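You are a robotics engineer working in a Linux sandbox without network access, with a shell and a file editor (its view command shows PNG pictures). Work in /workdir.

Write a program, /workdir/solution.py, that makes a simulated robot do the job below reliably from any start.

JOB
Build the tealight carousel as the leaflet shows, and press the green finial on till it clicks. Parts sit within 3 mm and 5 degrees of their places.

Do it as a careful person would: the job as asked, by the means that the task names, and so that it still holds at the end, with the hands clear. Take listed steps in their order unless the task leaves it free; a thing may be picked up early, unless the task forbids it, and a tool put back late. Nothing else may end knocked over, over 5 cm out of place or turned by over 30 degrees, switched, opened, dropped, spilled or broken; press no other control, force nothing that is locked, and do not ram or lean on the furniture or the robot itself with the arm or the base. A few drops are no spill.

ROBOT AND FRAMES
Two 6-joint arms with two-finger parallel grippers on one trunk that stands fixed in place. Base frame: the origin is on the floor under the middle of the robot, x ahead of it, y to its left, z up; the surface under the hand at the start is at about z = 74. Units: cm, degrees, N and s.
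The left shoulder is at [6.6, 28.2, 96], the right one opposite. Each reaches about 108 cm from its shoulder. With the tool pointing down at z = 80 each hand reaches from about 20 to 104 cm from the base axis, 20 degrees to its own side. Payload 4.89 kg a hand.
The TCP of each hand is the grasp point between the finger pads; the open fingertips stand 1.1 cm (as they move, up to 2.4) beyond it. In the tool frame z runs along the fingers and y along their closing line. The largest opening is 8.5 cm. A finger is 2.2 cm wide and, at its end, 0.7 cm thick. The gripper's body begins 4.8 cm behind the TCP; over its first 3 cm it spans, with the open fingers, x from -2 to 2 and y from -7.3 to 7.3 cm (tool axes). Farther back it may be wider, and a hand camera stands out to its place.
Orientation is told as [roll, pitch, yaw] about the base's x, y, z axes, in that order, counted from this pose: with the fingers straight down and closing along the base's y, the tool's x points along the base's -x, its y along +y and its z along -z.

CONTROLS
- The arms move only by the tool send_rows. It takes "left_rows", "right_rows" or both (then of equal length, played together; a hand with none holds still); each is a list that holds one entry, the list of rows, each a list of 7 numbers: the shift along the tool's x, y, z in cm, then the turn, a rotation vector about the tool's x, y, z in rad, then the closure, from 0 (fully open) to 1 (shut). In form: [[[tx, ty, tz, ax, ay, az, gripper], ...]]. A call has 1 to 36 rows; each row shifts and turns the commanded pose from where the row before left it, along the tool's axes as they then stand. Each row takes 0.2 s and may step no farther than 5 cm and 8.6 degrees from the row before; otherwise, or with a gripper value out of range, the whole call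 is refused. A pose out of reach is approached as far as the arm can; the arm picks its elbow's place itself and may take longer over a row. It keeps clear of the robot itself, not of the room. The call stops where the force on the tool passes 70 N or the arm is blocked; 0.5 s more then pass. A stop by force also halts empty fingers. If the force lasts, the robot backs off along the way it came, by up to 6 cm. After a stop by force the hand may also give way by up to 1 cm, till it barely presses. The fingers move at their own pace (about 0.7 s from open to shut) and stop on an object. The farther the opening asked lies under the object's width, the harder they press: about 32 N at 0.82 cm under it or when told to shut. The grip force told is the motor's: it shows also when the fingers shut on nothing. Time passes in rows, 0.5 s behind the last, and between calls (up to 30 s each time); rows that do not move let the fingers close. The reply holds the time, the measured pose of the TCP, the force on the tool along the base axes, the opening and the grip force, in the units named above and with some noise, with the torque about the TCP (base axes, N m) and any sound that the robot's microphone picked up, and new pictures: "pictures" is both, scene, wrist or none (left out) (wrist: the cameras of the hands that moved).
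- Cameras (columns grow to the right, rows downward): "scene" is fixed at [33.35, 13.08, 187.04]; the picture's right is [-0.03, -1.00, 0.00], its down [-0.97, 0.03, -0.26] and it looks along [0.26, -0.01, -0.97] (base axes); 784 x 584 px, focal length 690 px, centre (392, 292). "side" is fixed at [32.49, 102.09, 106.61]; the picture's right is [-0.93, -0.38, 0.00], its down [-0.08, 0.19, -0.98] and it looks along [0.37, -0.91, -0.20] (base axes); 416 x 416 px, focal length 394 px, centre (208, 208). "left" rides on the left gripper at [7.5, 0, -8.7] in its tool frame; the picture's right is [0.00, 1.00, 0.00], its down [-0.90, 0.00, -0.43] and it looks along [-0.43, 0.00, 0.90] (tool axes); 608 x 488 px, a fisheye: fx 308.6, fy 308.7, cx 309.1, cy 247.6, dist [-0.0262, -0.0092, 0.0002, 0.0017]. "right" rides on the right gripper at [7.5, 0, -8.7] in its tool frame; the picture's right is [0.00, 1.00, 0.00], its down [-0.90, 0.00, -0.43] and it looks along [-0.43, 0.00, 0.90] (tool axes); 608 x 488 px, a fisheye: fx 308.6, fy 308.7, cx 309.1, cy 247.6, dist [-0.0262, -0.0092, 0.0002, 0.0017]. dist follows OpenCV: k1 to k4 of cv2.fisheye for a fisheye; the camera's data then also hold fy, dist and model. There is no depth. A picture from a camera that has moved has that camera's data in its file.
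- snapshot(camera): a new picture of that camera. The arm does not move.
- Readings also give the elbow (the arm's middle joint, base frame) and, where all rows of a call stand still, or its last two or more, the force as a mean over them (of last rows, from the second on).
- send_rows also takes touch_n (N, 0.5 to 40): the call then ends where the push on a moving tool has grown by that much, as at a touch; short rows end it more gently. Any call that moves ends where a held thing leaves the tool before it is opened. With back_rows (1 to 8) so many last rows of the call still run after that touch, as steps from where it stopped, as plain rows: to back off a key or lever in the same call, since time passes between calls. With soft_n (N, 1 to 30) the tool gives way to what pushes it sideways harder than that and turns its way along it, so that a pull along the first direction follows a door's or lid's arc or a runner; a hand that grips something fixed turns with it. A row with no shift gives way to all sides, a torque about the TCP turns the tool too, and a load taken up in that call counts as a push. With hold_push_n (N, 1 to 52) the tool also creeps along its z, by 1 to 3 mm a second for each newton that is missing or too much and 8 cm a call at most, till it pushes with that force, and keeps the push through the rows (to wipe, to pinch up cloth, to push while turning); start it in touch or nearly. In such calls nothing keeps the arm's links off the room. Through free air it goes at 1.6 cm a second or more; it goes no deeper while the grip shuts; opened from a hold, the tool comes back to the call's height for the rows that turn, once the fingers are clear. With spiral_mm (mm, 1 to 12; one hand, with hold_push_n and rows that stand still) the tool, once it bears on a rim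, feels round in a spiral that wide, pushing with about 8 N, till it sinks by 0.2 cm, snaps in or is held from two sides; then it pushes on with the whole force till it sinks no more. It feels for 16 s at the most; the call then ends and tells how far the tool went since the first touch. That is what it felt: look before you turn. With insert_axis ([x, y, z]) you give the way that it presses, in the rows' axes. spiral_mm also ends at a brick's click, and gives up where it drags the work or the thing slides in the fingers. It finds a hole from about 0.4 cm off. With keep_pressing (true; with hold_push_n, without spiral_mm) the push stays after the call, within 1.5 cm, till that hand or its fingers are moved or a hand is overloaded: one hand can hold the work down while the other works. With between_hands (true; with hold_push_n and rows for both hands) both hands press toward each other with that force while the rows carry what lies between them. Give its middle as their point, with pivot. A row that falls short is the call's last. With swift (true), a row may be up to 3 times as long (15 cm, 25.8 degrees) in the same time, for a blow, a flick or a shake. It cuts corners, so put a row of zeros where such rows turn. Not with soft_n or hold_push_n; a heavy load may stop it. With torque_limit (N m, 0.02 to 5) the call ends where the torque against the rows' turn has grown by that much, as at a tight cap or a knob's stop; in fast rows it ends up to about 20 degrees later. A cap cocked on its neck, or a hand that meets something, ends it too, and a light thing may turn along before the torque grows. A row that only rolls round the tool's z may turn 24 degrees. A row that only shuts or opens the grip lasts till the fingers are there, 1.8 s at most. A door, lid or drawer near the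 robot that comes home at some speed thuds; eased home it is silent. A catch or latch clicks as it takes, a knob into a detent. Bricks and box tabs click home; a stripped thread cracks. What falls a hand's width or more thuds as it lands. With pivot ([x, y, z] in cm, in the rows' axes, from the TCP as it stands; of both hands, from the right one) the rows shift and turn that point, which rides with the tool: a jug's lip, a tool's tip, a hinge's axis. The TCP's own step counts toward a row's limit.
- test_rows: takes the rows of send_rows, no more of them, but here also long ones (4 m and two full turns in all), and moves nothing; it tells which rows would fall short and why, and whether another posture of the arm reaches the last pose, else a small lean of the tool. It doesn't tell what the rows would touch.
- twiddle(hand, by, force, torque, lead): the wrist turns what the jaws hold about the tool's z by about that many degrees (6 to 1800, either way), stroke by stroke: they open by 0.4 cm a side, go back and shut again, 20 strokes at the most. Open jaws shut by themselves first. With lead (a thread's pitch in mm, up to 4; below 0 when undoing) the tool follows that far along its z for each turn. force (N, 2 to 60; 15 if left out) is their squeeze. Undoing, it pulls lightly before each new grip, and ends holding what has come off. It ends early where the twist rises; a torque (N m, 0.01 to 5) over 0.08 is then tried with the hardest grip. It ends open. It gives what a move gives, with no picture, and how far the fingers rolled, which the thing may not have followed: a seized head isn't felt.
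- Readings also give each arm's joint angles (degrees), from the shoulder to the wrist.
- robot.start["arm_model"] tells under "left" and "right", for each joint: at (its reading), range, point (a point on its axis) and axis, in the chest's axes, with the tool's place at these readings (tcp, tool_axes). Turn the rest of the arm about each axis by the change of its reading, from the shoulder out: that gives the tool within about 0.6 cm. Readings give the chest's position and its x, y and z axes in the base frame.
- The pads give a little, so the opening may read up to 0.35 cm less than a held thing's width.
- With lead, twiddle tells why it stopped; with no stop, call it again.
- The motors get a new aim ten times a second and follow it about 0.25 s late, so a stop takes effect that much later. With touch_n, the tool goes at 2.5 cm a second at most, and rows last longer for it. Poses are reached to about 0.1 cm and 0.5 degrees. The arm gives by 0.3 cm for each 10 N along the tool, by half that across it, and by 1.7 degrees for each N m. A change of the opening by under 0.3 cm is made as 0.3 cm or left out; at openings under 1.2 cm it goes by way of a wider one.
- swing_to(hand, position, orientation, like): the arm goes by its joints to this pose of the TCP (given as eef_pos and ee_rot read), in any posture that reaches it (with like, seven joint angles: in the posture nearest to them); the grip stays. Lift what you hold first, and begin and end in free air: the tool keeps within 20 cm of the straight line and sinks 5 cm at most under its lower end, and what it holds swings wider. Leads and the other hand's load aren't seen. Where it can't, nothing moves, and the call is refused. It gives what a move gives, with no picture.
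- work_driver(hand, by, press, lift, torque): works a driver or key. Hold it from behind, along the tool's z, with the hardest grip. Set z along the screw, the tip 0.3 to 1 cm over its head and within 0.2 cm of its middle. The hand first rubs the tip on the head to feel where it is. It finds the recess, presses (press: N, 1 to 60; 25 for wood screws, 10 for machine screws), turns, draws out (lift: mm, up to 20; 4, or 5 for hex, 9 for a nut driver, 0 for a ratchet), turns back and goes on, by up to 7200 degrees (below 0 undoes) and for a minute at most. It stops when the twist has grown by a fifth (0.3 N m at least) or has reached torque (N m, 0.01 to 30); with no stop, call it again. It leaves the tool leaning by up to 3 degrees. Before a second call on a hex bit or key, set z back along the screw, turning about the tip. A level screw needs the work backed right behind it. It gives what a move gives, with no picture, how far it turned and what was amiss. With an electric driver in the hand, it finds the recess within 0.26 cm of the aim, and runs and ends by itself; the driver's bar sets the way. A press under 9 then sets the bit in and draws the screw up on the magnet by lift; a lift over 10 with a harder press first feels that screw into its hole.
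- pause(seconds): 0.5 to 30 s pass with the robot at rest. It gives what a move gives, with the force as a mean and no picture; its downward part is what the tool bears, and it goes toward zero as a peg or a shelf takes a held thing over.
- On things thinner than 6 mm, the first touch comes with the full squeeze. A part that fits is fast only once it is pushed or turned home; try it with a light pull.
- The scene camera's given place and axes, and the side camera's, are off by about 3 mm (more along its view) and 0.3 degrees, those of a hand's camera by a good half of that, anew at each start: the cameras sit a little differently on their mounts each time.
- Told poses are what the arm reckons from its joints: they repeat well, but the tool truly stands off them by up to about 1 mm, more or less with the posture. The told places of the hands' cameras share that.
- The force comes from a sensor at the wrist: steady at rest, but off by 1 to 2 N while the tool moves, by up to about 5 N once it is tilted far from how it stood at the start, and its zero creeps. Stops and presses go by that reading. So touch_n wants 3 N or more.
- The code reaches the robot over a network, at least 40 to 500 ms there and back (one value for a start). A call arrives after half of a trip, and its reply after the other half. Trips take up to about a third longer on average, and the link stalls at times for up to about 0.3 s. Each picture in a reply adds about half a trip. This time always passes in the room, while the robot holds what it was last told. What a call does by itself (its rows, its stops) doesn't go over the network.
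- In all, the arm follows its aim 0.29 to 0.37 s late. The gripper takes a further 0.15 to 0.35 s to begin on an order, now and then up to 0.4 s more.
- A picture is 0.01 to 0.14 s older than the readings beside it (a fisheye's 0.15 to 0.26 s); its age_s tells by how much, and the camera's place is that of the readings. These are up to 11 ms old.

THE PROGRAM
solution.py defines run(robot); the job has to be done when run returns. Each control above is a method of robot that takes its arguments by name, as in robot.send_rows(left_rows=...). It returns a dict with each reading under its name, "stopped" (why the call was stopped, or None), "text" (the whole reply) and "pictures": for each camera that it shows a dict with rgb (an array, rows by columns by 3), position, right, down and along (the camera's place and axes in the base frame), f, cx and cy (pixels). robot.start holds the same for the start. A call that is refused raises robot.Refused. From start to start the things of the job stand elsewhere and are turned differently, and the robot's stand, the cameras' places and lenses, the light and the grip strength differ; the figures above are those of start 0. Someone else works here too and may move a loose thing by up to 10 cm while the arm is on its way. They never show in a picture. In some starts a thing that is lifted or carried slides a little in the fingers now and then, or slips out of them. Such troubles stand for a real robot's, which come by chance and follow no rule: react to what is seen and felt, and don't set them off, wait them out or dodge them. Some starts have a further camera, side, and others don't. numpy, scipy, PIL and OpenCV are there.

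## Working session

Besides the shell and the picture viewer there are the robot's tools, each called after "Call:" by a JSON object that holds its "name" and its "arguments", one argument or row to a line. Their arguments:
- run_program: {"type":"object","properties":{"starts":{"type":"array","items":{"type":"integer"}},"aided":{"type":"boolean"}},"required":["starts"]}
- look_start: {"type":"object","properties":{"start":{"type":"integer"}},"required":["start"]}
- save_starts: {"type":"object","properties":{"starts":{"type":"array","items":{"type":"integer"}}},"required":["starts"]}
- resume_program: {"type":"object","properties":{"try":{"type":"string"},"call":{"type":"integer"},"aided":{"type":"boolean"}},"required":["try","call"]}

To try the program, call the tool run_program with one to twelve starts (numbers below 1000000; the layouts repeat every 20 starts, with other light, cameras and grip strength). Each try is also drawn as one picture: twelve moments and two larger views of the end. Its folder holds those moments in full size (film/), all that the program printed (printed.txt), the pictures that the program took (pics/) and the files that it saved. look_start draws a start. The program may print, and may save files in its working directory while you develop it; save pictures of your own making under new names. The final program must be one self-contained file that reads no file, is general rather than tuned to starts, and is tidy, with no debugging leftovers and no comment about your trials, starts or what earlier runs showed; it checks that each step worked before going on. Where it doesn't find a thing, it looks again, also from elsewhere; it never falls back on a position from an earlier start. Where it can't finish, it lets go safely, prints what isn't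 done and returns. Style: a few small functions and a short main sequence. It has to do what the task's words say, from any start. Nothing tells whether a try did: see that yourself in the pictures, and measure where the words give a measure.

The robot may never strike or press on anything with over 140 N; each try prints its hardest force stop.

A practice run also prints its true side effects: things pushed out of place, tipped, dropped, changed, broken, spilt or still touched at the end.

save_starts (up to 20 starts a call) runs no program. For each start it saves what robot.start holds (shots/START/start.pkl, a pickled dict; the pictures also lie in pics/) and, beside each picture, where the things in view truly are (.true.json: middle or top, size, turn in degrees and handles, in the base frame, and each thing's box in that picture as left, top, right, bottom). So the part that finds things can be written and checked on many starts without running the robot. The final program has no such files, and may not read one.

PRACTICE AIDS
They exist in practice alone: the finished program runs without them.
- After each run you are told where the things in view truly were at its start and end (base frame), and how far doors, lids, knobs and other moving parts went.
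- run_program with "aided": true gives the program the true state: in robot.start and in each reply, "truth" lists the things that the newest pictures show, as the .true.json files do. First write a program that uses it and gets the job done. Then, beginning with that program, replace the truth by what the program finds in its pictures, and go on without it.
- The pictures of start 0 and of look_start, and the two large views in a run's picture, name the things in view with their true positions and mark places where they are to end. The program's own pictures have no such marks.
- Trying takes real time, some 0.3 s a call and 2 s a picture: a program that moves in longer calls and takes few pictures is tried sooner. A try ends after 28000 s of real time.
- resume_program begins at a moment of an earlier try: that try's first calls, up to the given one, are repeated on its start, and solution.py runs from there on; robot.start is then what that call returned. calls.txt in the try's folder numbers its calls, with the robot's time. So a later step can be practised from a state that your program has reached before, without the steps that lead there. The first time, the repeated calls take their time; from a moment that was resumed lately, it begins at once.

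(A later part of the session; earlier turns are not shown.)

View /workdir/v/m0.png

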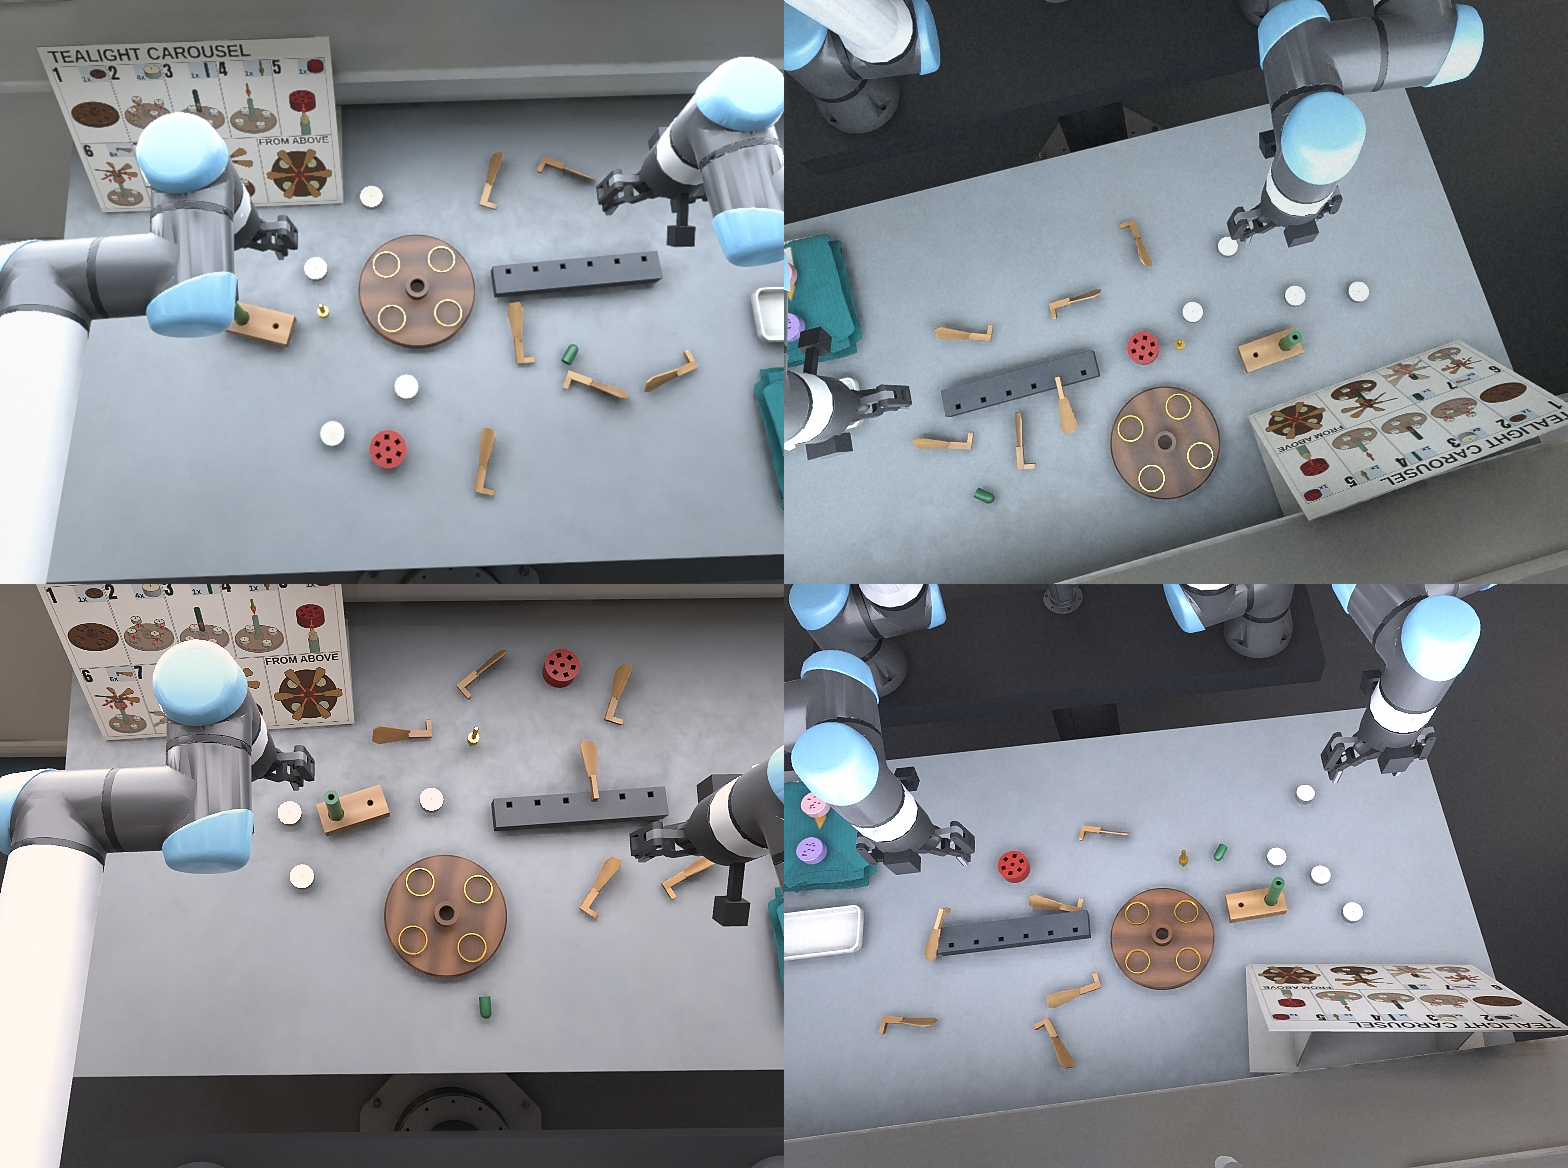

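View /workdir/v/m1.png

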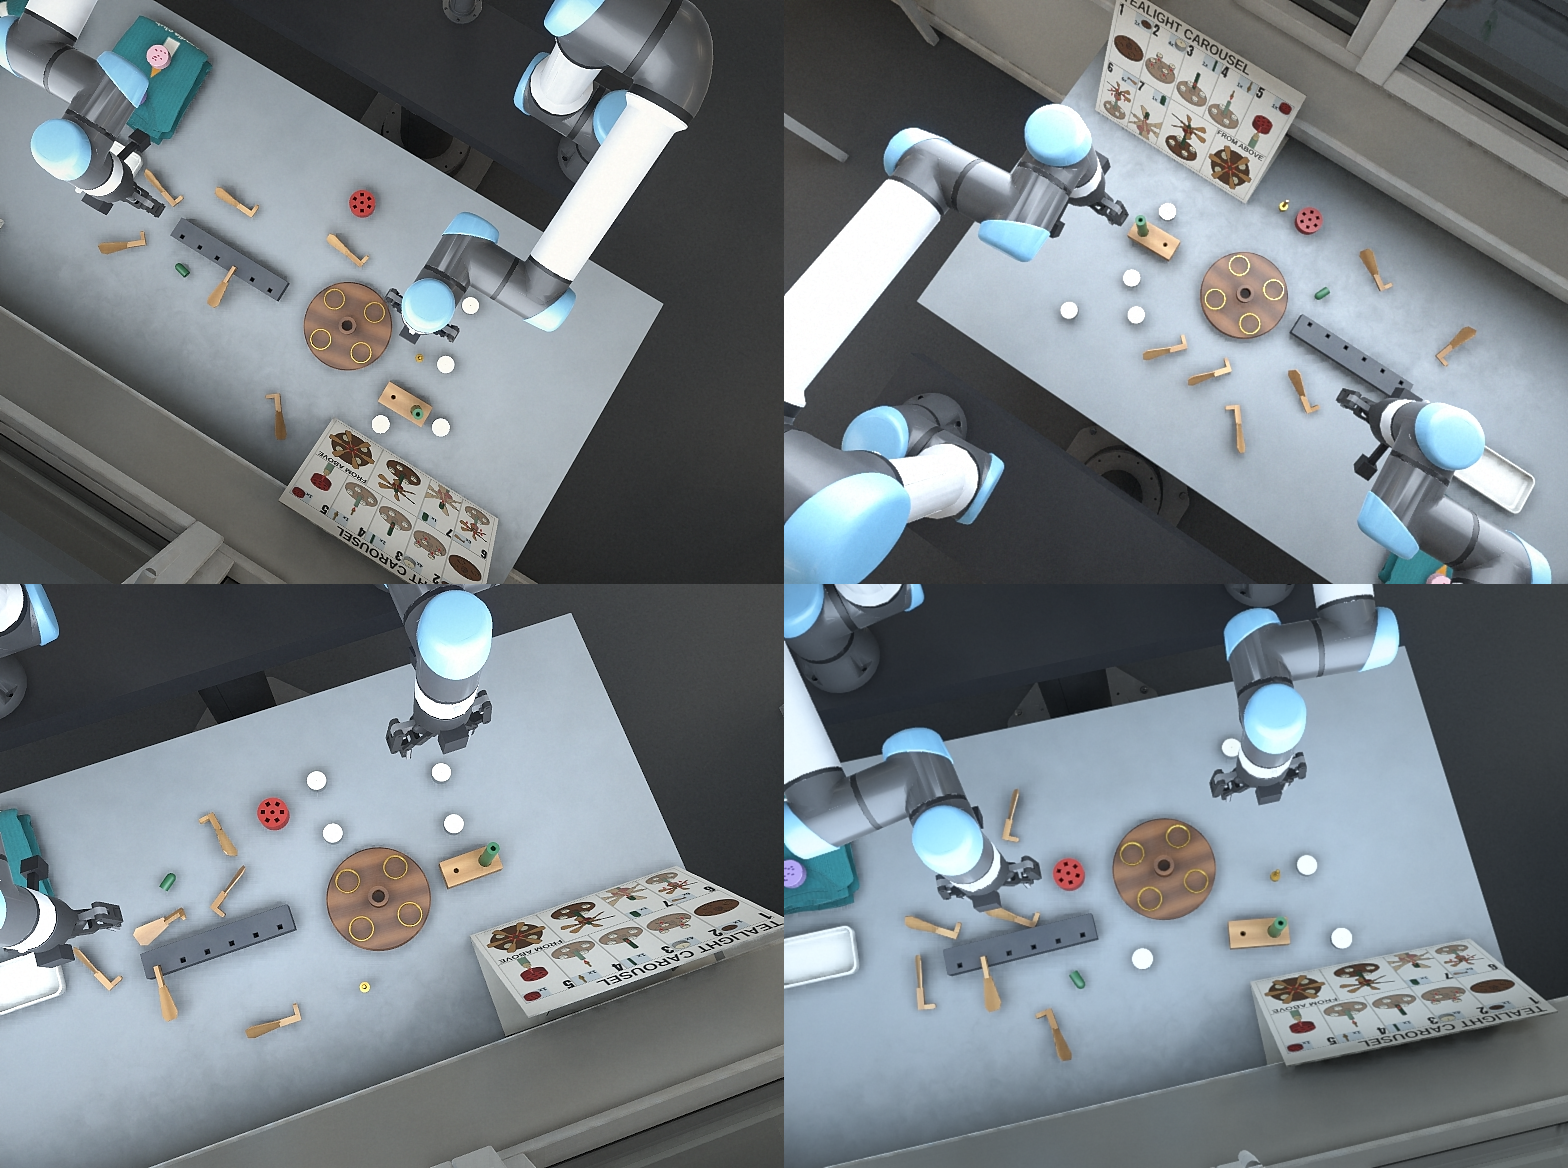

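View /workdir/v/m2.png

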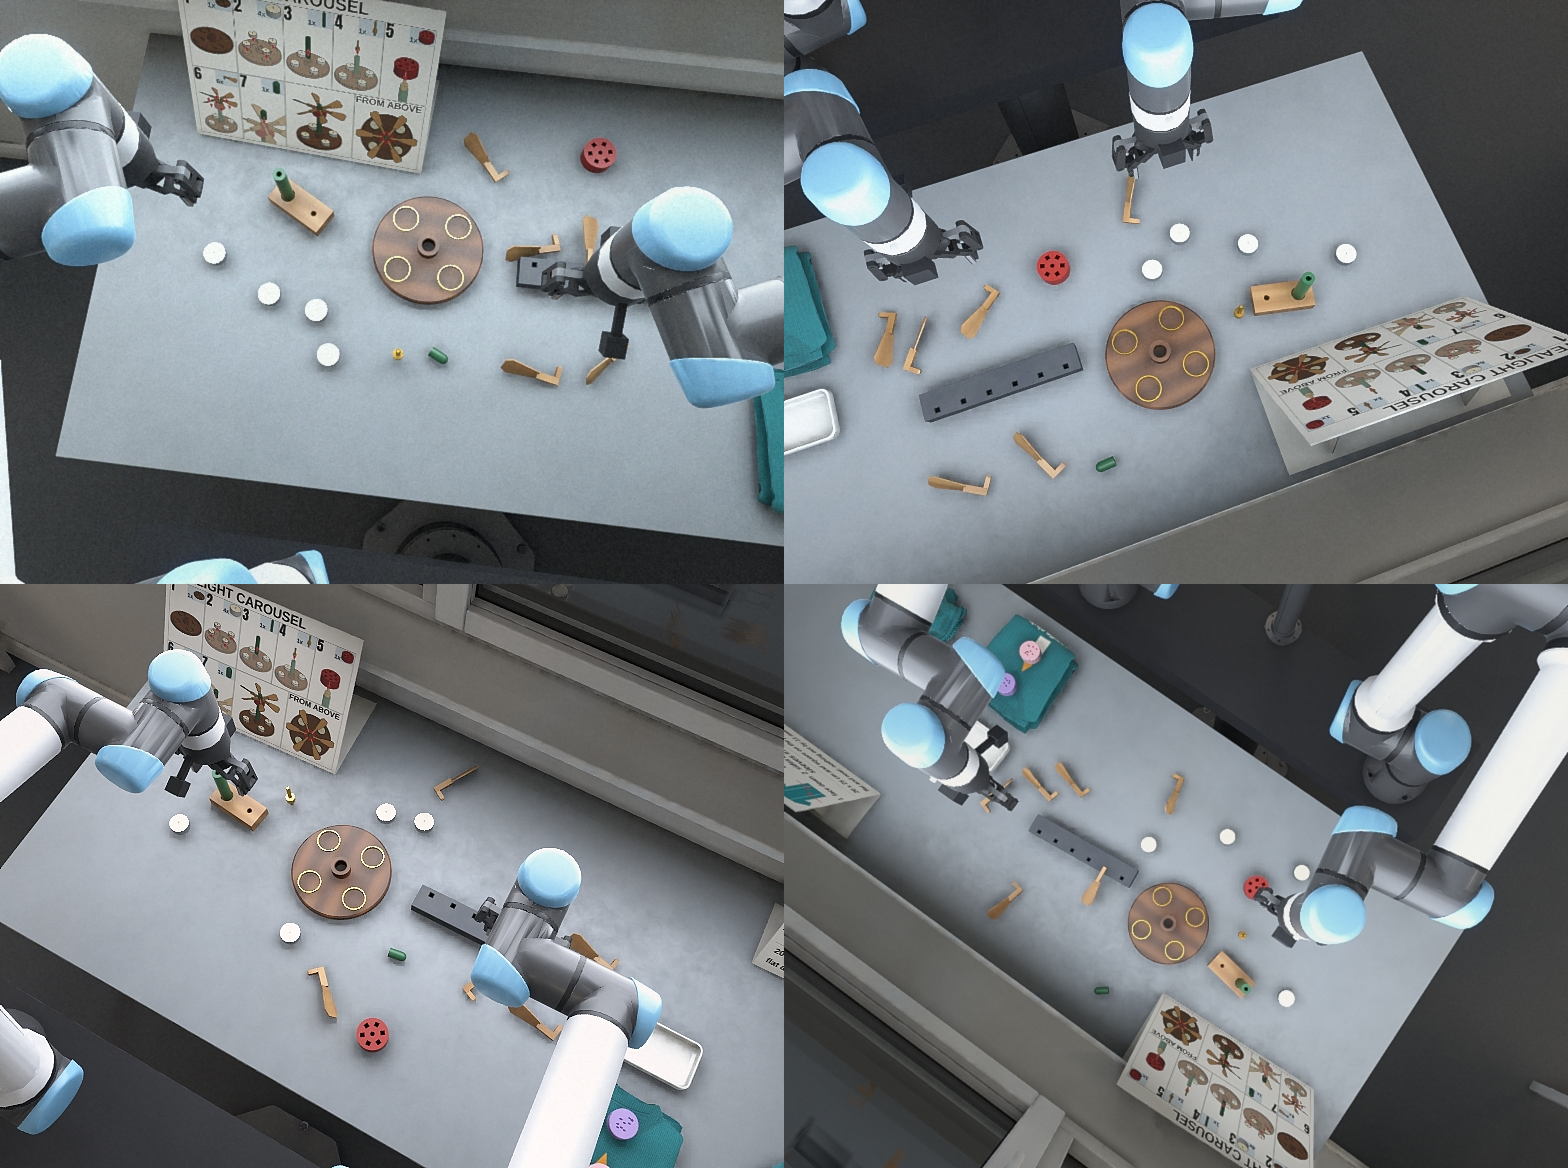

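View /workdir/v/m3.png

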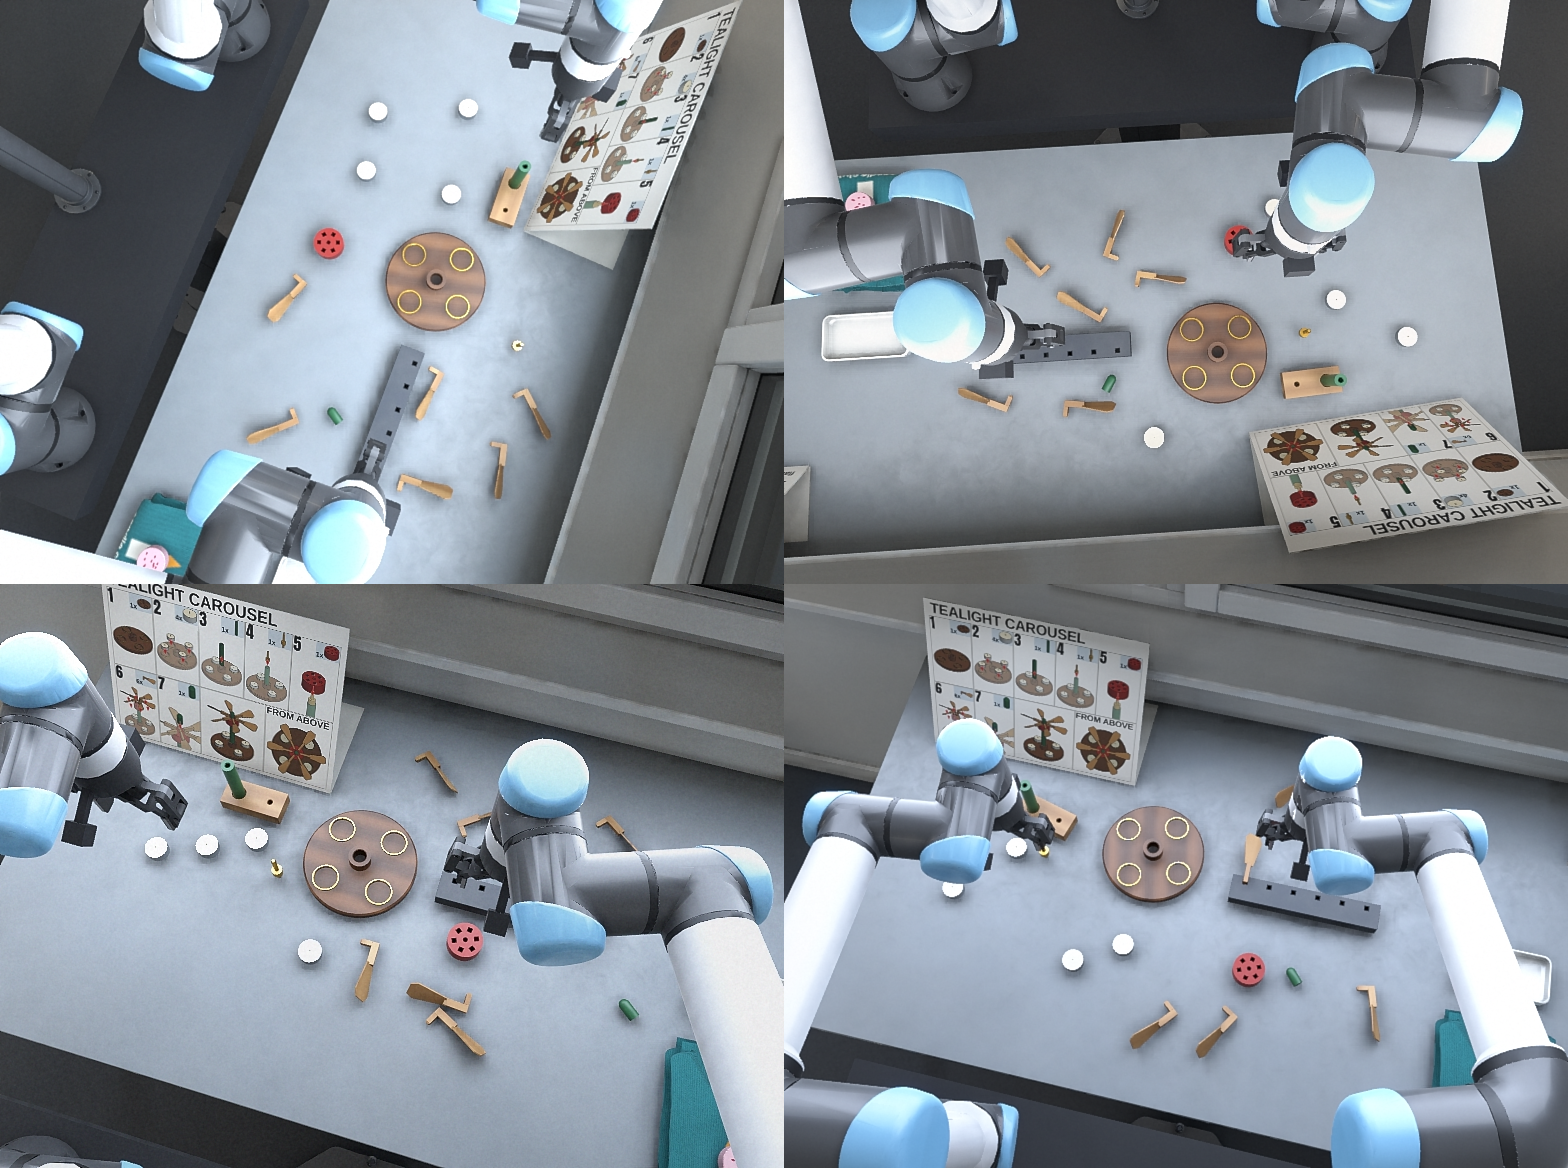

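View /workdir/v/m4.png

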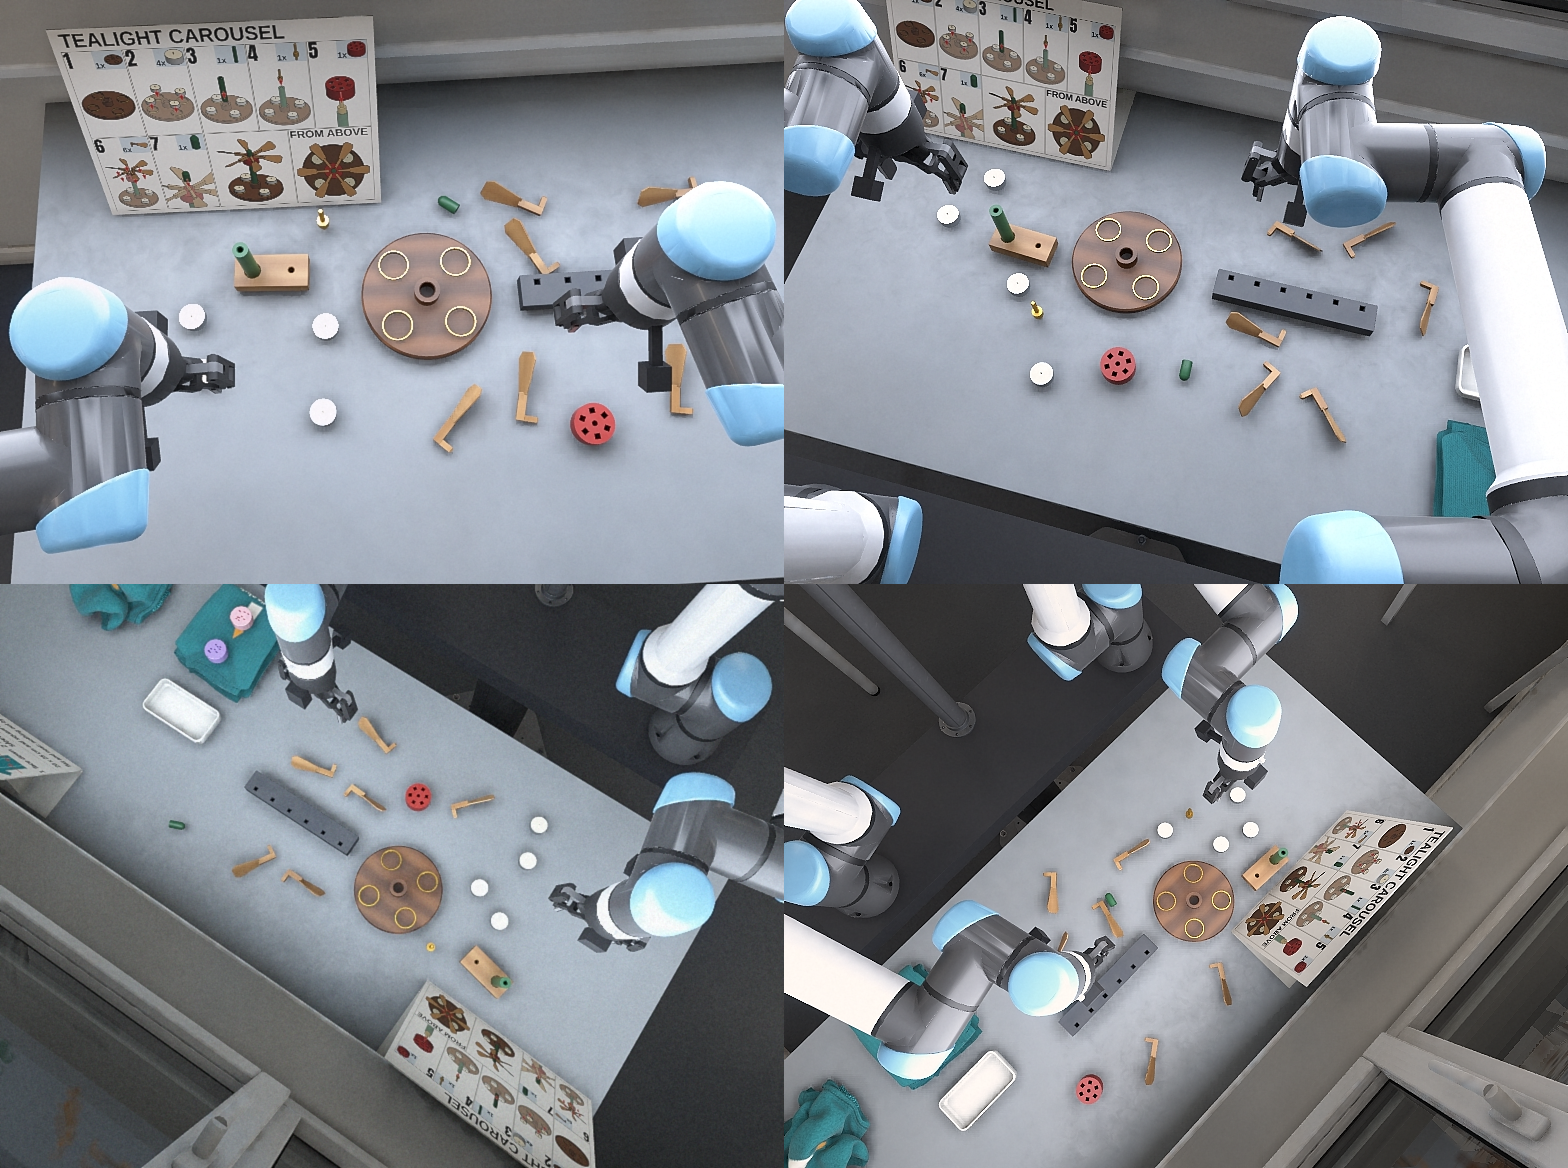

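```bash
cd /workdir; mkdir -p dev; cat > dev/base.py <<'EOF'
import numpy as np, pickle, time, os
from scipy.spatial.transform import Rotation as Rot
R0 = np.diag([-1., 1., -1.])
def rpy(r, p, y): return Rot.from_euler('xyz', [r, p, y], degrees=True).as_matrix() @ R0
def to_rpy(R): return Rot.from_matrix(R @ R0).as_euler('xyz', degrees=True)
class Arms:
    def __init__(s, robot):
        s.r = robot; s.last = robot.start; s.grip = {'left': 0., 'right': 0.}
    def pose(s, h):
        return np.array(s.last[h + '_eef_pos'], float), rpy(*s.last[h + '_ee_rot'])
    def rows(s, h, p, R, g, step=4.0, ang=8.0):
        p0, Rs = s.pose(h)
        rv = Rot.from_matrix(Rs.T @ R).as_rotvec()
        n = int(max(1, np.ceil(np.linalg.norm(p - p0) / step), np.ceil(np.degrees(np.linalg.norm(rv)) / ang)))
        out = []
        for i in range(n):
            Ri = Rs @ Rot.from_rotvec(rv * i / n).as_matrix()
            out.append([*(Ri.T @ (p - p0) / n), *(rv / n), g])
        return [[float(v) for v in r] for r in out]
    def send(s, h, rows, **kw):
        kw.setdefault('pictures', 'none')
        for i in range(0, len(rows), 36):
            s.last = s.r.send_rows(**{h + '_rows': [rows[i:i + 36]]}, **kw)
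        return s.last
    def move(s, h, p, R=None, g=None, step=4.0, **kw):
        if g is not None: s.grip[h] = g
        if R is None: R = s.pose(h)[1]
        return s.send(h, s.rows(h, np.array(p, float), R, s.grip[h], step), **kw)
    def snap(s, cam):
        r = s.r.snapshot(camera=cam)
        return r
EOF
cat > solution.py <<'EOF'
import sys; sys.path.insert(0, '/workdir/dev')
from base import *
def run(robot):
    print(os.getcwd(), [a for a in dir(robot) if not a.startswith('_')])
    A = Arms(robot)
    t=time.time()
    r = A.move('left', [72, 45, 100], rpy(0, -25, 0)); print(r['text']); print(r.keys())
    r = A.snap('left'); print(r['text']); print(r.keys(), time.time()-t)
    for y in (53, 42, 30):
        r = A.move('left', [82, y, 99], rpy(0, -20, 0)); print(r['left_eef_pos'], r['left_ee_rot'], r['stopped'])
        A.snap('left')
    A.move('left', [60, 45, 105], rpy(0, 0, 0))
    A.snap('scene')
EOF
```

```text
(no output)
```

```bash
cd /workdir; python3 -c "
import json,glob
seen={}
for f in glob.glob('shots/*/pics/*.true.json'):
    for x in json.load(open(f))['things']:
        if x['name'] not in ('carousel base','tealight','green mast','brass spindle','red hub','wooden vane','green finial'): seen[(f.split('/')[1],x['name'])]=x
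for k,v in sorted(seen.items()): 
    if v['name']!='vane holder':print(k,v)
import pickle
for s in range(20):
    d=pickle.load(open(f'shots/{s}/start.pkl','rb')); print(s,d['left_eef_pos'],d['left_ee_rot'],d['right_eef_pos'],d['right_ee_rot'],d['chest position'],list(d['pictures']),d['pictures']['scene']['position'].__repr__(), d['pictures']['scene']['f'],d['pictures']['left']['f'],d['pictures']['left']['dist'][0],d['pictures']['left']['rgb'].shape)
"
```

```text
('12', 'leaflet') {'name': 'leaflet', 'centre': [85.6, 44.7, 87.3], 'size': [42.0, 19.3, 26.5], 'yaw': -94.0, 'tilt': 0, 'foot_top_z': [74.0, 100.5], 'box': [176, 213, 554, 467]}
('2', 'mast holder') {'name': 'mast holder', 'centre': [66.9, 20.2, 75.3], 'size': [11.0, 5.0, 2.6], 'yaw': -72.0, 'tilt': 0, 'foot_top_z': [74.0, 76.6], 'box': [178, 167, 276, 237]}
('4', 'mast holder') {'name': 'mast holder', 'centre': [74.1, 35.4, 75.3], 'size': [11.0, 5.0, 2.6], 'yaw': -89.0, 'tilt': 0, 'foot_top_z': [74.0, 76.6], 'box': [320, 279, 407, 323]}
0 [62.3, 31.08, 102.39] [0.0, 0.0, 0.0] [68.19, -22.52, 99.24] [0.0, 0.0, -0.1] [0.0, 0.0, 96.01] ['scene', 'right', 'left', 'side'] array([ 33.35,  13.08, 187.04]) 689.6 308.6 -0.0262 (488, 608, 3)
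1 [59.1, 21.56, 105.82] [0.0, 0.0, 0.1] [69.41, -37.9, 106.15] [0.0, -0.2, 0.0] [-0.01, 0.01, 96.01] ['scene', 'right', 'left', 'side'] array([ 81.69,   0.52, 188.57]) 614.5 308.6 -0.0262 (488, 608, 3)
2 [63.42, 30.49, 102.4] [0.0, 0.0, 0.0] [52.61, -19.35, 108.62] [0.2, 0.0, 0.1] [-0.01, -0.0, 95.98] ['scene', 'right', 'left', 'side'] array([ 36.34,  13.97, 188.18]) 711.7 308.6 -0.0262 (488, 608, 3)
3 [59.17, 45.45, 108.37] [0.0, 0.0, 0.0] [63.38, -19.54, 103.76] [0.0, 0.0, 0.0] [-0.01, -0.0, 96.0] ['scene', 'right', 'left', 'side'] array([102.36,  12.34, 187.6 ]) 615.2 308.6 -0.0262 (488, 608, 3)
4 [57.91, 28.27, 99.34] [0.0, 0.0, 0.0] [66.51, -26.55, 107.14] [0.0, 0.0, 0.0] [0.01, -0.02, 96.01] ['scene', 'right', 'left', 'side'] array([ 67.73,  27.86, 229.1 ]) 692.6 308.6 -0.0262 (488, 608, 3)
5 [59.98, 34.14, 103.83] [0.0, 0.0, 0.0] [55.7, -26.16, 99.17] [0.0, 0.0, 0.0] [0.01, -0.01, 96.02] ['scene', 'right', 'left', 'side'] array([ 43.74,   6.14, 194.58]) 539.4 308.6 -0.0262 (488, 608, 3)
6 [54.73, 30.26, 105.9] [0.0, 0.0, 0.0] [63.63, -27.88, 99.01] [0.1, 0.0, 0.0] [-0.0, 0.02, 96.0] ['scene', 'right', 'left', 'side'] array([ 87.67,  11.37, 192.75]) 635.7 308.6 -0.0262 (488, 608, 3)
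7 [56.45, 26.67, 101.46] [0.0, 0.0, 0.0] [63.63, -15.94, 102.91] [0.0, 0.0, 0.0] [-0.0, 0.0, 96.0] ['scene', 'right', 'left', 'side'] array([ 94.34,   5.59, 223.78]) 802.3 308.6 -0.0262 (488, 608, 3)
8 [61.67, 52.09, 106.67] [0.0, 0.0, 0.0] [55.8, -5.65, 102.95] [0.0, 0.0, 0.0] [0.01, -0.0, 96.0] ['scene', 'right', 'left', 'side'] array([ 34.38,  17.81, 186.4 ]) 655.4 308.6 -0.0262 (488, 608, 3)
9 [53.22, 17.54, 100.12] [0.0, 0.0, 0.1] [58.04, -18.44, 99.61] [0.1, 0.0, 0.1] [-0.01, -0.02, 96.01] ['scene', 'right', 'left', 'side'] array([ 96.96,   4.33, 187.45]) 639.3 308.6 -0.0262 (488, 608, 3)
10 [61.44, 27.97, 102.73] [-0.1, 0.0, 0.1] [60.08, -27.63, 100.49] [0.0, 0.0, 0.1] [0.01, -0.01, 96.0] ['scene', 'right', 'left', 'side'] array([ 19.17, -27.95, 220.92]) 802.3 308.6 -0.0262 (488, 608, 3)
11 [52.21, 35.89, 101.55] [0.0, 0.0, 0.0] [64.69, -23.85, 101.1] [0.0, 0.1, 0.0] [0.01, 0.01, 95.99] ['scene', 'right', 'left', 'side'] array([ 64.53,  19.14, 192.42]) 484.1 308.6 -0.0262 (488, 608, 3)
12 [69.69, 35.55, 103.21] [0.0, 0.0, 0.0] [61.64, -27.81, 102.92] [0.1, -0.1, -0.1] [0.01, -0.01, 95.99] ['scene', 'right', 'left', 'side'] array([ 60.35, -11.59, 188.14]) 582.3 308.6 -0.0262 (488, 608, 3)
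13 [52.66, 19.19, 107.13] [0.0, 0.0, 0.0] [63.23, -19.1, 106.45] [0.0, 0.0, 0.0] [0.0, -0.0, 96.0] ['scene', 'right', 'left', 'side'] array([ 70.86,   2.62, 188.93]) 576.3 308.6 -0.0262 (488, 608, 3)
14 [54.97, 37.8, 105.88] [0.0, 0.0, 0.0] [58.74, -9.02, 102.88] [0.0, 0.0, 0.0] [-0.01, -0.01, 96.01] ['scene', 'right', 'left', 'side'] array([ 24.72,  -4.21, 186.13]) 700.8 308.6 -0.0262 (488, 608, 3)
15 [52.8, 34.34, 102.79] [0.0, -0.1, 0.0] [62.95, -10.17, 98.67] [0.0, 0.0, 0.0] [-0.01, 0.0, 96.01] ['scene', 'right', 'left', 'side'] array([ 10.25,  -1.15, 218.02]) 802.3 308.6 -0.0262 (488, 608, 3)
16 [56.87, 33.44, 102.2] [0.0, 0.0, 0.0] [61.14, -15.15, 102.88] [0.0, 0.0, 0.0] [-0.0, -0.0, 95.99] ['scene', 'right', 'left', 'side'] array([ 42.83,  10.76, 183.2 ]) 746.9 308.6 -0.0262 (488, 608, 3)
17 [53.68, 35.14, 107.06] [0.0, 0.0, 0.0] [62.92, -14.36, 107.3] [0.0, 0.0, 0.0] [0.0, 0.0, 96.01] ['scene', 'right', 'left', 'side'] array([ 12.46, -10.6 , 189.99]) 710.9 308.6 -0.0262 (488, 608, 3)
18 [61.51, 38.07, 107.97] [0.0, 0.0, 0.0] [52.42, -19.93, 102.7] [0.0, 0.0, 0.0] [0.01, 0.0, 96.0] ['scene', 'right', 'left', 'side'] array([ 84.01,  16.4 , 194.68]) 547.1 308.6 -0.0262 (488, 608, 3)
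19 [52.27, 28.94, 99.35] [0.0, 0.0, 0.0] [58.23, -16.56, 103.51] [0.0, -0.1, 0.0] [0.01, 0.01, 96.0] ['scene', 'right', 'left', 'side'] array([ 65.88,  -1.74, 191.6 ]) 483.6 308.6 -0.0262 (488, 608, 3)
```

```bash
cd /workdir; sed -i 's/\[82, y, 99\], rpy(0, -20, 0)/[80, y, 93], rpy(0, -30, 0)/' solution.py
```

```text
(no output)
```

Call:
{"name": "run_program", "arguments": {
  "starts": [0]
}}

```text
start 0: the program ran to its end; ended at 12 s after 10 calls; force stops 0; side effects: none; picture: runs/002_start0/film.png
truly, at the start (base frame, cm): carousel base middle [63.8, 7.8, 76.0], turned -86.0 degrees; tealight middle [40.6, 22.2, 75.1], turned -24.0 degrees; tealight middle [68.1, 24.7, 75.1], turned 98.0 degrees; tealight middle [80.8, 14.9, 75.1], turned 24.0 degrees; tealight middle [47.6, 10.2, 75.1], turned 122.0 degrees; green mast middle [59.7, 36.8, 80.3], turned 74.0 degrees; brass spindle middle [60.2, 23.4, 77.5], turned -126.0 degrees; red hub middle [37.9, 13.5, 75.3], turned -176.0 degrees; wooden vane middle [55.9, -9.3, 75.1], turned 3.0 degrees; wooden vane middle [83.3, -6.9, 75.1], turned -20.0 degrees; wooden vane middle [84.3, -19.7, 75.1], turned -119.0 degrees; wooden vane middle [35.5, -2.3, 75.1], turned -13.0 degrees; wooden vane middle [46.1, -20.5, 75.1], turned -114.0 degrees; wooden vane middle [48.6, -32.6, 75.1], turned 111.0 degrees; green finial middle [52.1, -17.1, 74.9], turned -34.0 degrees; vane holder middle [65.5, -19.1, 75.4], turned -87.0 degrees
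truly, at the end (base frame, cm): carousel base middle [63.8, 7.8, 76.0], turned -86.0 degrees; tealight middle [40.6, 22.2, 75.1], turned -24.0 degrees; tealight middle [68.1, 24.7, 75.1], turned 98.0 degrees; tealight middle [80.8, 14.9, 75.1], turned 24.0 degrees; tealight middle [47.6, 10.2, 75.1], turned 122.0 degrees; green mast middle [59.7, 36.8, 80.3], turned 74.0 degrees; brass spindle middle [60.2, 23.4, 77.5], turned -126.0 degrees; red hub middle [37.9, 13.5, 75.3], turned -176.0 degrees; wooden vane middle [55.9, -9.3, 75.1], turned 3.0 degrees; wooden vane middle [83.3, -6.9, 75.1], turned -20.0 degrees; wooden vane middle [84.3, -19.7, 75.1], turned -119.0 degrees; wooden vane middle [35.5, -2.3, 75.1], turned -13.0 degrees; wooden vane middle [46.1, -20.5, 75.1], turned -114.0 degrees; wooden vane middle [48.6, -32.6, 75.1], turned 111.0 degrees; green finial middle [52.1, -17.1, 74.9], turned -34.0 degrees; vane holder middle [65.5, -19.1, 75.4], turned -87.0 degrees
/workdir/runs/002_start0 ['Refused', 'start']
clock: 1.8
left_eef_pos: [71.97, 44.98, 100.08]
left_ee_rot: [-0.3, -24.9, 0.0]
left_force: [-0.6, -0.3, 0.1]
left_wrist_torque: [0.0, -0.1, -0.03]
left_finger_gap: 8.53
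left_finger_force: 0.0
left_joint angles: [-17.1, 14.8, 0.0, 104.4, 143.1, 82.6, -15.6]
left_elbow: [16.59, 44.48, 137.09]
right_eef_pos: [68.19, -22.52, 99.25]
right_ee_rot: [0.0, 0.0, -0.1]
right_force: [0.0, -0.1, 0.2]
right_wrist_torque: [0.02, 0.0, 0.0]
right_finger_gap: 8.53
right_finger_force: 0.0
right_joint angles: [5.5, 22.7, 0.0, 84.8, 107.4, 90.0, 5.6]
right_elbow: [22.18, -39.72, 135.19]
left joints allow a turn about the tool's z of: [160.0, -190.0]
chest position: [-0.01, -0.01, 96.01]
chest axes: [[1.0, 0.0001, 0.0001], [-0.0001, 1.0, 0.0001], [-0.0001, -0.0001, 1.0]]
dict_keys(['stopped', 'text', 'clock', 'left_eef_pos', 'left_ee_rot', 'left_force', 'left_wrist_torque', 'left_finger_gap', 'left_finger_force', 'left_joint angles', 'left_elbow', 'right_eef_pos', 'right_ee_rot', 'right_force', 'right_wrist_torque', 'right_finger_gap', 'right_finger_force', 'right_joint angles', 'right_elbow', "left joints allow a turn about the tool's z of", 'chest position', 'chest axes', 'pictures'])
taken
dict_keys(['stopped', 'text', 'taken', 'pictures']) 1.6907241344451904
[80.06, 53.08, 93.03] [0.1, -30.0, -0.1] None
[80.0, 42.06, 92.96] [0.2, -30.1, -0.1] None
[80.01, 29.98, 92.97] [0.2, -30.1, -0.1] None
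```

```bash
cd /workdir; ls -R runs/002_start0; cat runs/002_start0/calls.txt | cut -c1-200; ls runs
```

```text
runs/002_start0:
calls.txt
film
film.png
pics
printed.txt
solution.py

runs/002_start0/film:
00_0s.png
01_0s.png
02_6s.png
03_6s.png
04_6s.png
05_12s.png
06_12s.png
07_12s.png
08_12s.png
09_12s.png
10_12s.png
11_12s.png

runs/002_start0/pics:
000_left.json
000_left.png
000_right.json
000_right.png
000_scene.json
000_scene.png
000_side.json
000_side.png
002_left.json
002_left.png
004_left.json
004_left.png
007_left.json
007_left.png
009_left.json
009_left.png
012_scene.json
012_scene.png
1 1.8 s send_rows
2 2.0 s snapshot
3 3.7 s send_rows
4 4.0 s snapshot
5 6.4 s send_rows
6 6.6 s snapshot
7 8.3 s send_rows
8 8.5 s snapshot
9 11.7 s send_rows
10 11.9 s snapshot
002_start0
```

View /workdir/runs/002_start0/pics/007_left.png

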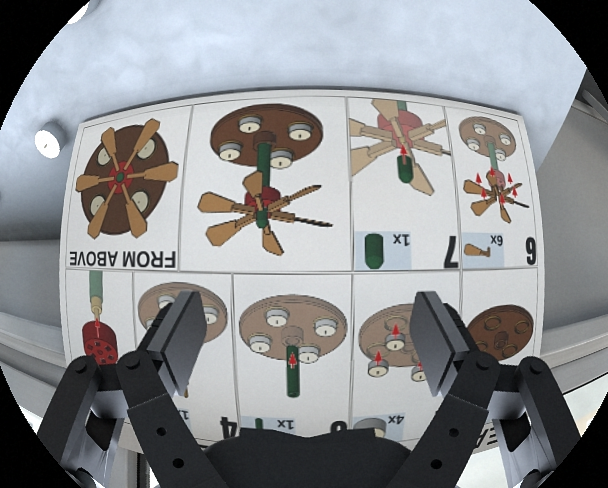

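View /workdir/runs/002_start0/film.png

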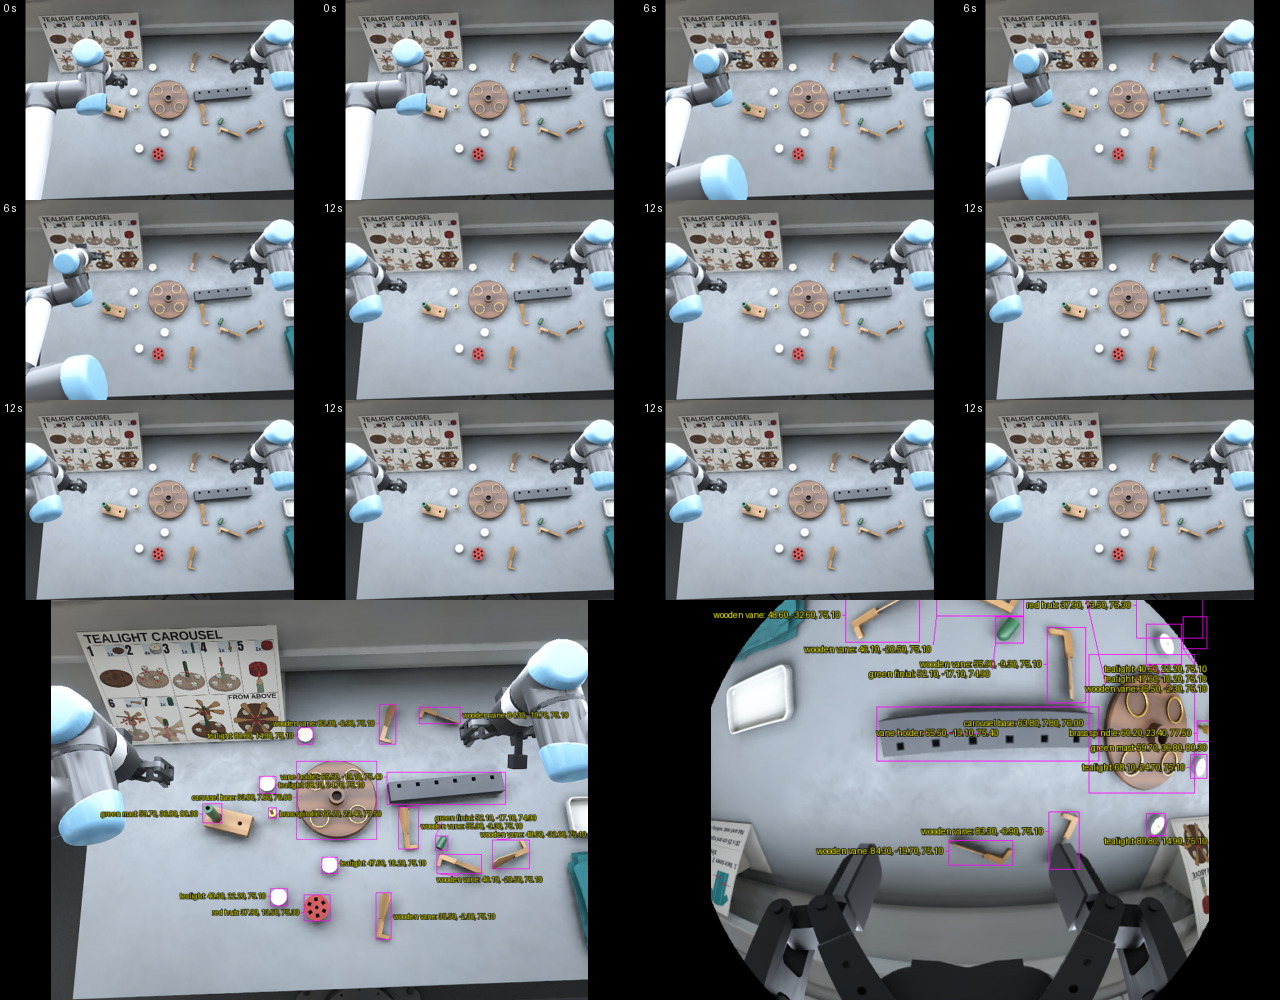

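```bash
cd /workdir; cat > solution.py <<'EOF'
import sys; sys.path.insert(0, '/workdir/dev')
from base import *
def run(robot):
    A = Arms(robot); shots=[]
    def shot(h, tag):
        p = A.snap(h)['pictures'][h]
        shots.append(dict(tag=tag, pic=p, hand=h, pos=A.last[h+'_eef_pos'], rot=A.last[h+'_ee_rot'], gap=A.last[h+'_finger_gap']))
    A.move('left', [72, 45, 100], rpy(0, -25, 0))
    for y in (54, 42, 30):
        A.move('left', [87, y, 101], rpy(0, -40, 0)); shot('left','leaf')
    for y in (30, 42, 54):
        A.move('left', [81, y, 90], rpy(0, -40, 0)); shot('left','leaf')
    A.move('left', [65, 45, 100], rpy(0, 0, 0))
    def around(h, tag, c, dz, yaws, pitch=0):
        for y in yaws:
            R = rpy(0, pitch, y)
            A.move(h, np.array(c) - R[:,2]*dz + R[:,0]*(-1.5), R); shot(h, tag)
    around('left','mast',[59.7,36.8,86],4,[0,90,-90])
    A.move('left', [60, 23, 95], rpy(0, 0, 0))
    around('left','spindle',[60.2,23.4,81],3.5,[0,60,-60])
    around('left','tea',[68.1,24.7,76.3],8,[0])
    A.move('left', [64, 10, 90], rpy(0, 0, 0))
    around('left','base',[63.8,7.8,78],8,[0,-90])
    around('left','base',[63.8,7.8,78],3,[-90,0])
    A.move('left', [47, 10, 90], rpy(0, 0, 0))
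    around('left','tea',[47.6,10.2,76.3],3,[0,-90])
    around('left','hub',[37.9,13.5,76.6],3,[-90,0,90])
    A.move('left', [45, 35, 100], rpy(0, 0, 0))
    around('right','vane3',[35.5,-2.3,76],12,[0])
    around('right','vane3',[35.5,-2.3,76],4,[0,45,90,135,-45,-90])
    around('right','vane4',[46.1,-20.5,76],4,[-90,-45,0,45,90,135])
    around('right','finial',[52.1,-17.1,75.8],3,[135,90,56,0,-34,-90,-124])
    around('right','holder',[65.5,-19.1,76.8],5,[0])
    pickle.dump(shots, open('shots.pkl','wb'))
EOF
```

```text
(no output)
```

Call:
{"name": "run_program", "arguments": {
  "starts": [0]
}}

```text
start 0: the program ran to its end; ended at 126 s after 92 calls; force stops 0; side effects: none; picture: runs/003_start0/film.png
truly, at the start (base frame, cm): carousel base middle [63.8, 7.8, 76.0], turned -86.0 degrees; tealight middle [40.6, 22.2, 75.1], turned -24.0 degrees; tealight middle [68.1, 24.7, 75.1], turned 98.0 degrees; tealight middle [80.8, 14.9, 75.1], turned 24.0 degrees; tealight middle [47.6, 10.2, 75.1], turned 122.0 degrees; green mast middle [59.7, 36.8, 80.3], turned 74.0 degrees; brass spindle middle [60.2, 23.4, 77.5], turned -126.0 degrees; red hub middle [37.9, 13.5, 75.3], turned -176.0 degrees; wooden vane middle [55.9, -9.3, 75.1], turned 3.0 degrees; wooden vane middle [83.3, -6.9, 75.1], turned -20.0 degrees; wooden vane middle [84.3, -19.7, 75.1], turned -119.0 degrees; wooden vane middle [35.5, -2.3, 75.1], turned -13.0 degrees; wooden vane middle [46.1, -20.5, 75.1], turned -114.0 degrees; wooden vane middle [48.6, -32.6, 75.1], turned 111.0 degrees; green finial middle [52.1, -17.1, 74.9], turned -34.0 degrees; vane holder middle [65.5, -19.1, 75.4], turned -87.0 degrees
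truly, at the end (base frame, cm): carousel base middle [63.8, 7.8, 76.0], turned -86.0 degrees; tealight middle [40.6, 22.2, 75.1], turned -24.0 degrees; tealight middle [68.1, 24.7, 75.1], turned 98.0 degrees; tealight middle [80.8, 14.9, 75.1], turned 24.0 degrees; tealight middle [47.6, 10.2, 75.1], turned 122.0 degrees; green mast middle [59.7, 36.8, 80.3], turned 74.0 degrees; brass spindle middle [60.2, 23.4, 77.5], turned -126.0 degrees; red hub middle [37.9, 13.5, 75.3], turned -176.0 degrees; wooden vane middle [55.9, -9.3, 75.1], turned 3.0 degrees; wooden vane middle [83.3, -6.9, 75.1], turned -20.0 degrees; wooden vane middle [84.3, -19.7, 75.1], turned -119.0 degrees; wooden vane middle [35.5, -2.3, 75.1], turned -13.0 degrees; wooden vane middle [46.1, -20.5, 75.1], turned -114.0 degrees; wooden vane middle [48.6, -32.6, 75.1], turned 111.0 degrees; green finial middle [52.1, -17.1, 74.9], turned -34.0 degrees; vane holder middle [65.5, -19.1, 75.4], turned -87.0 degrees
```

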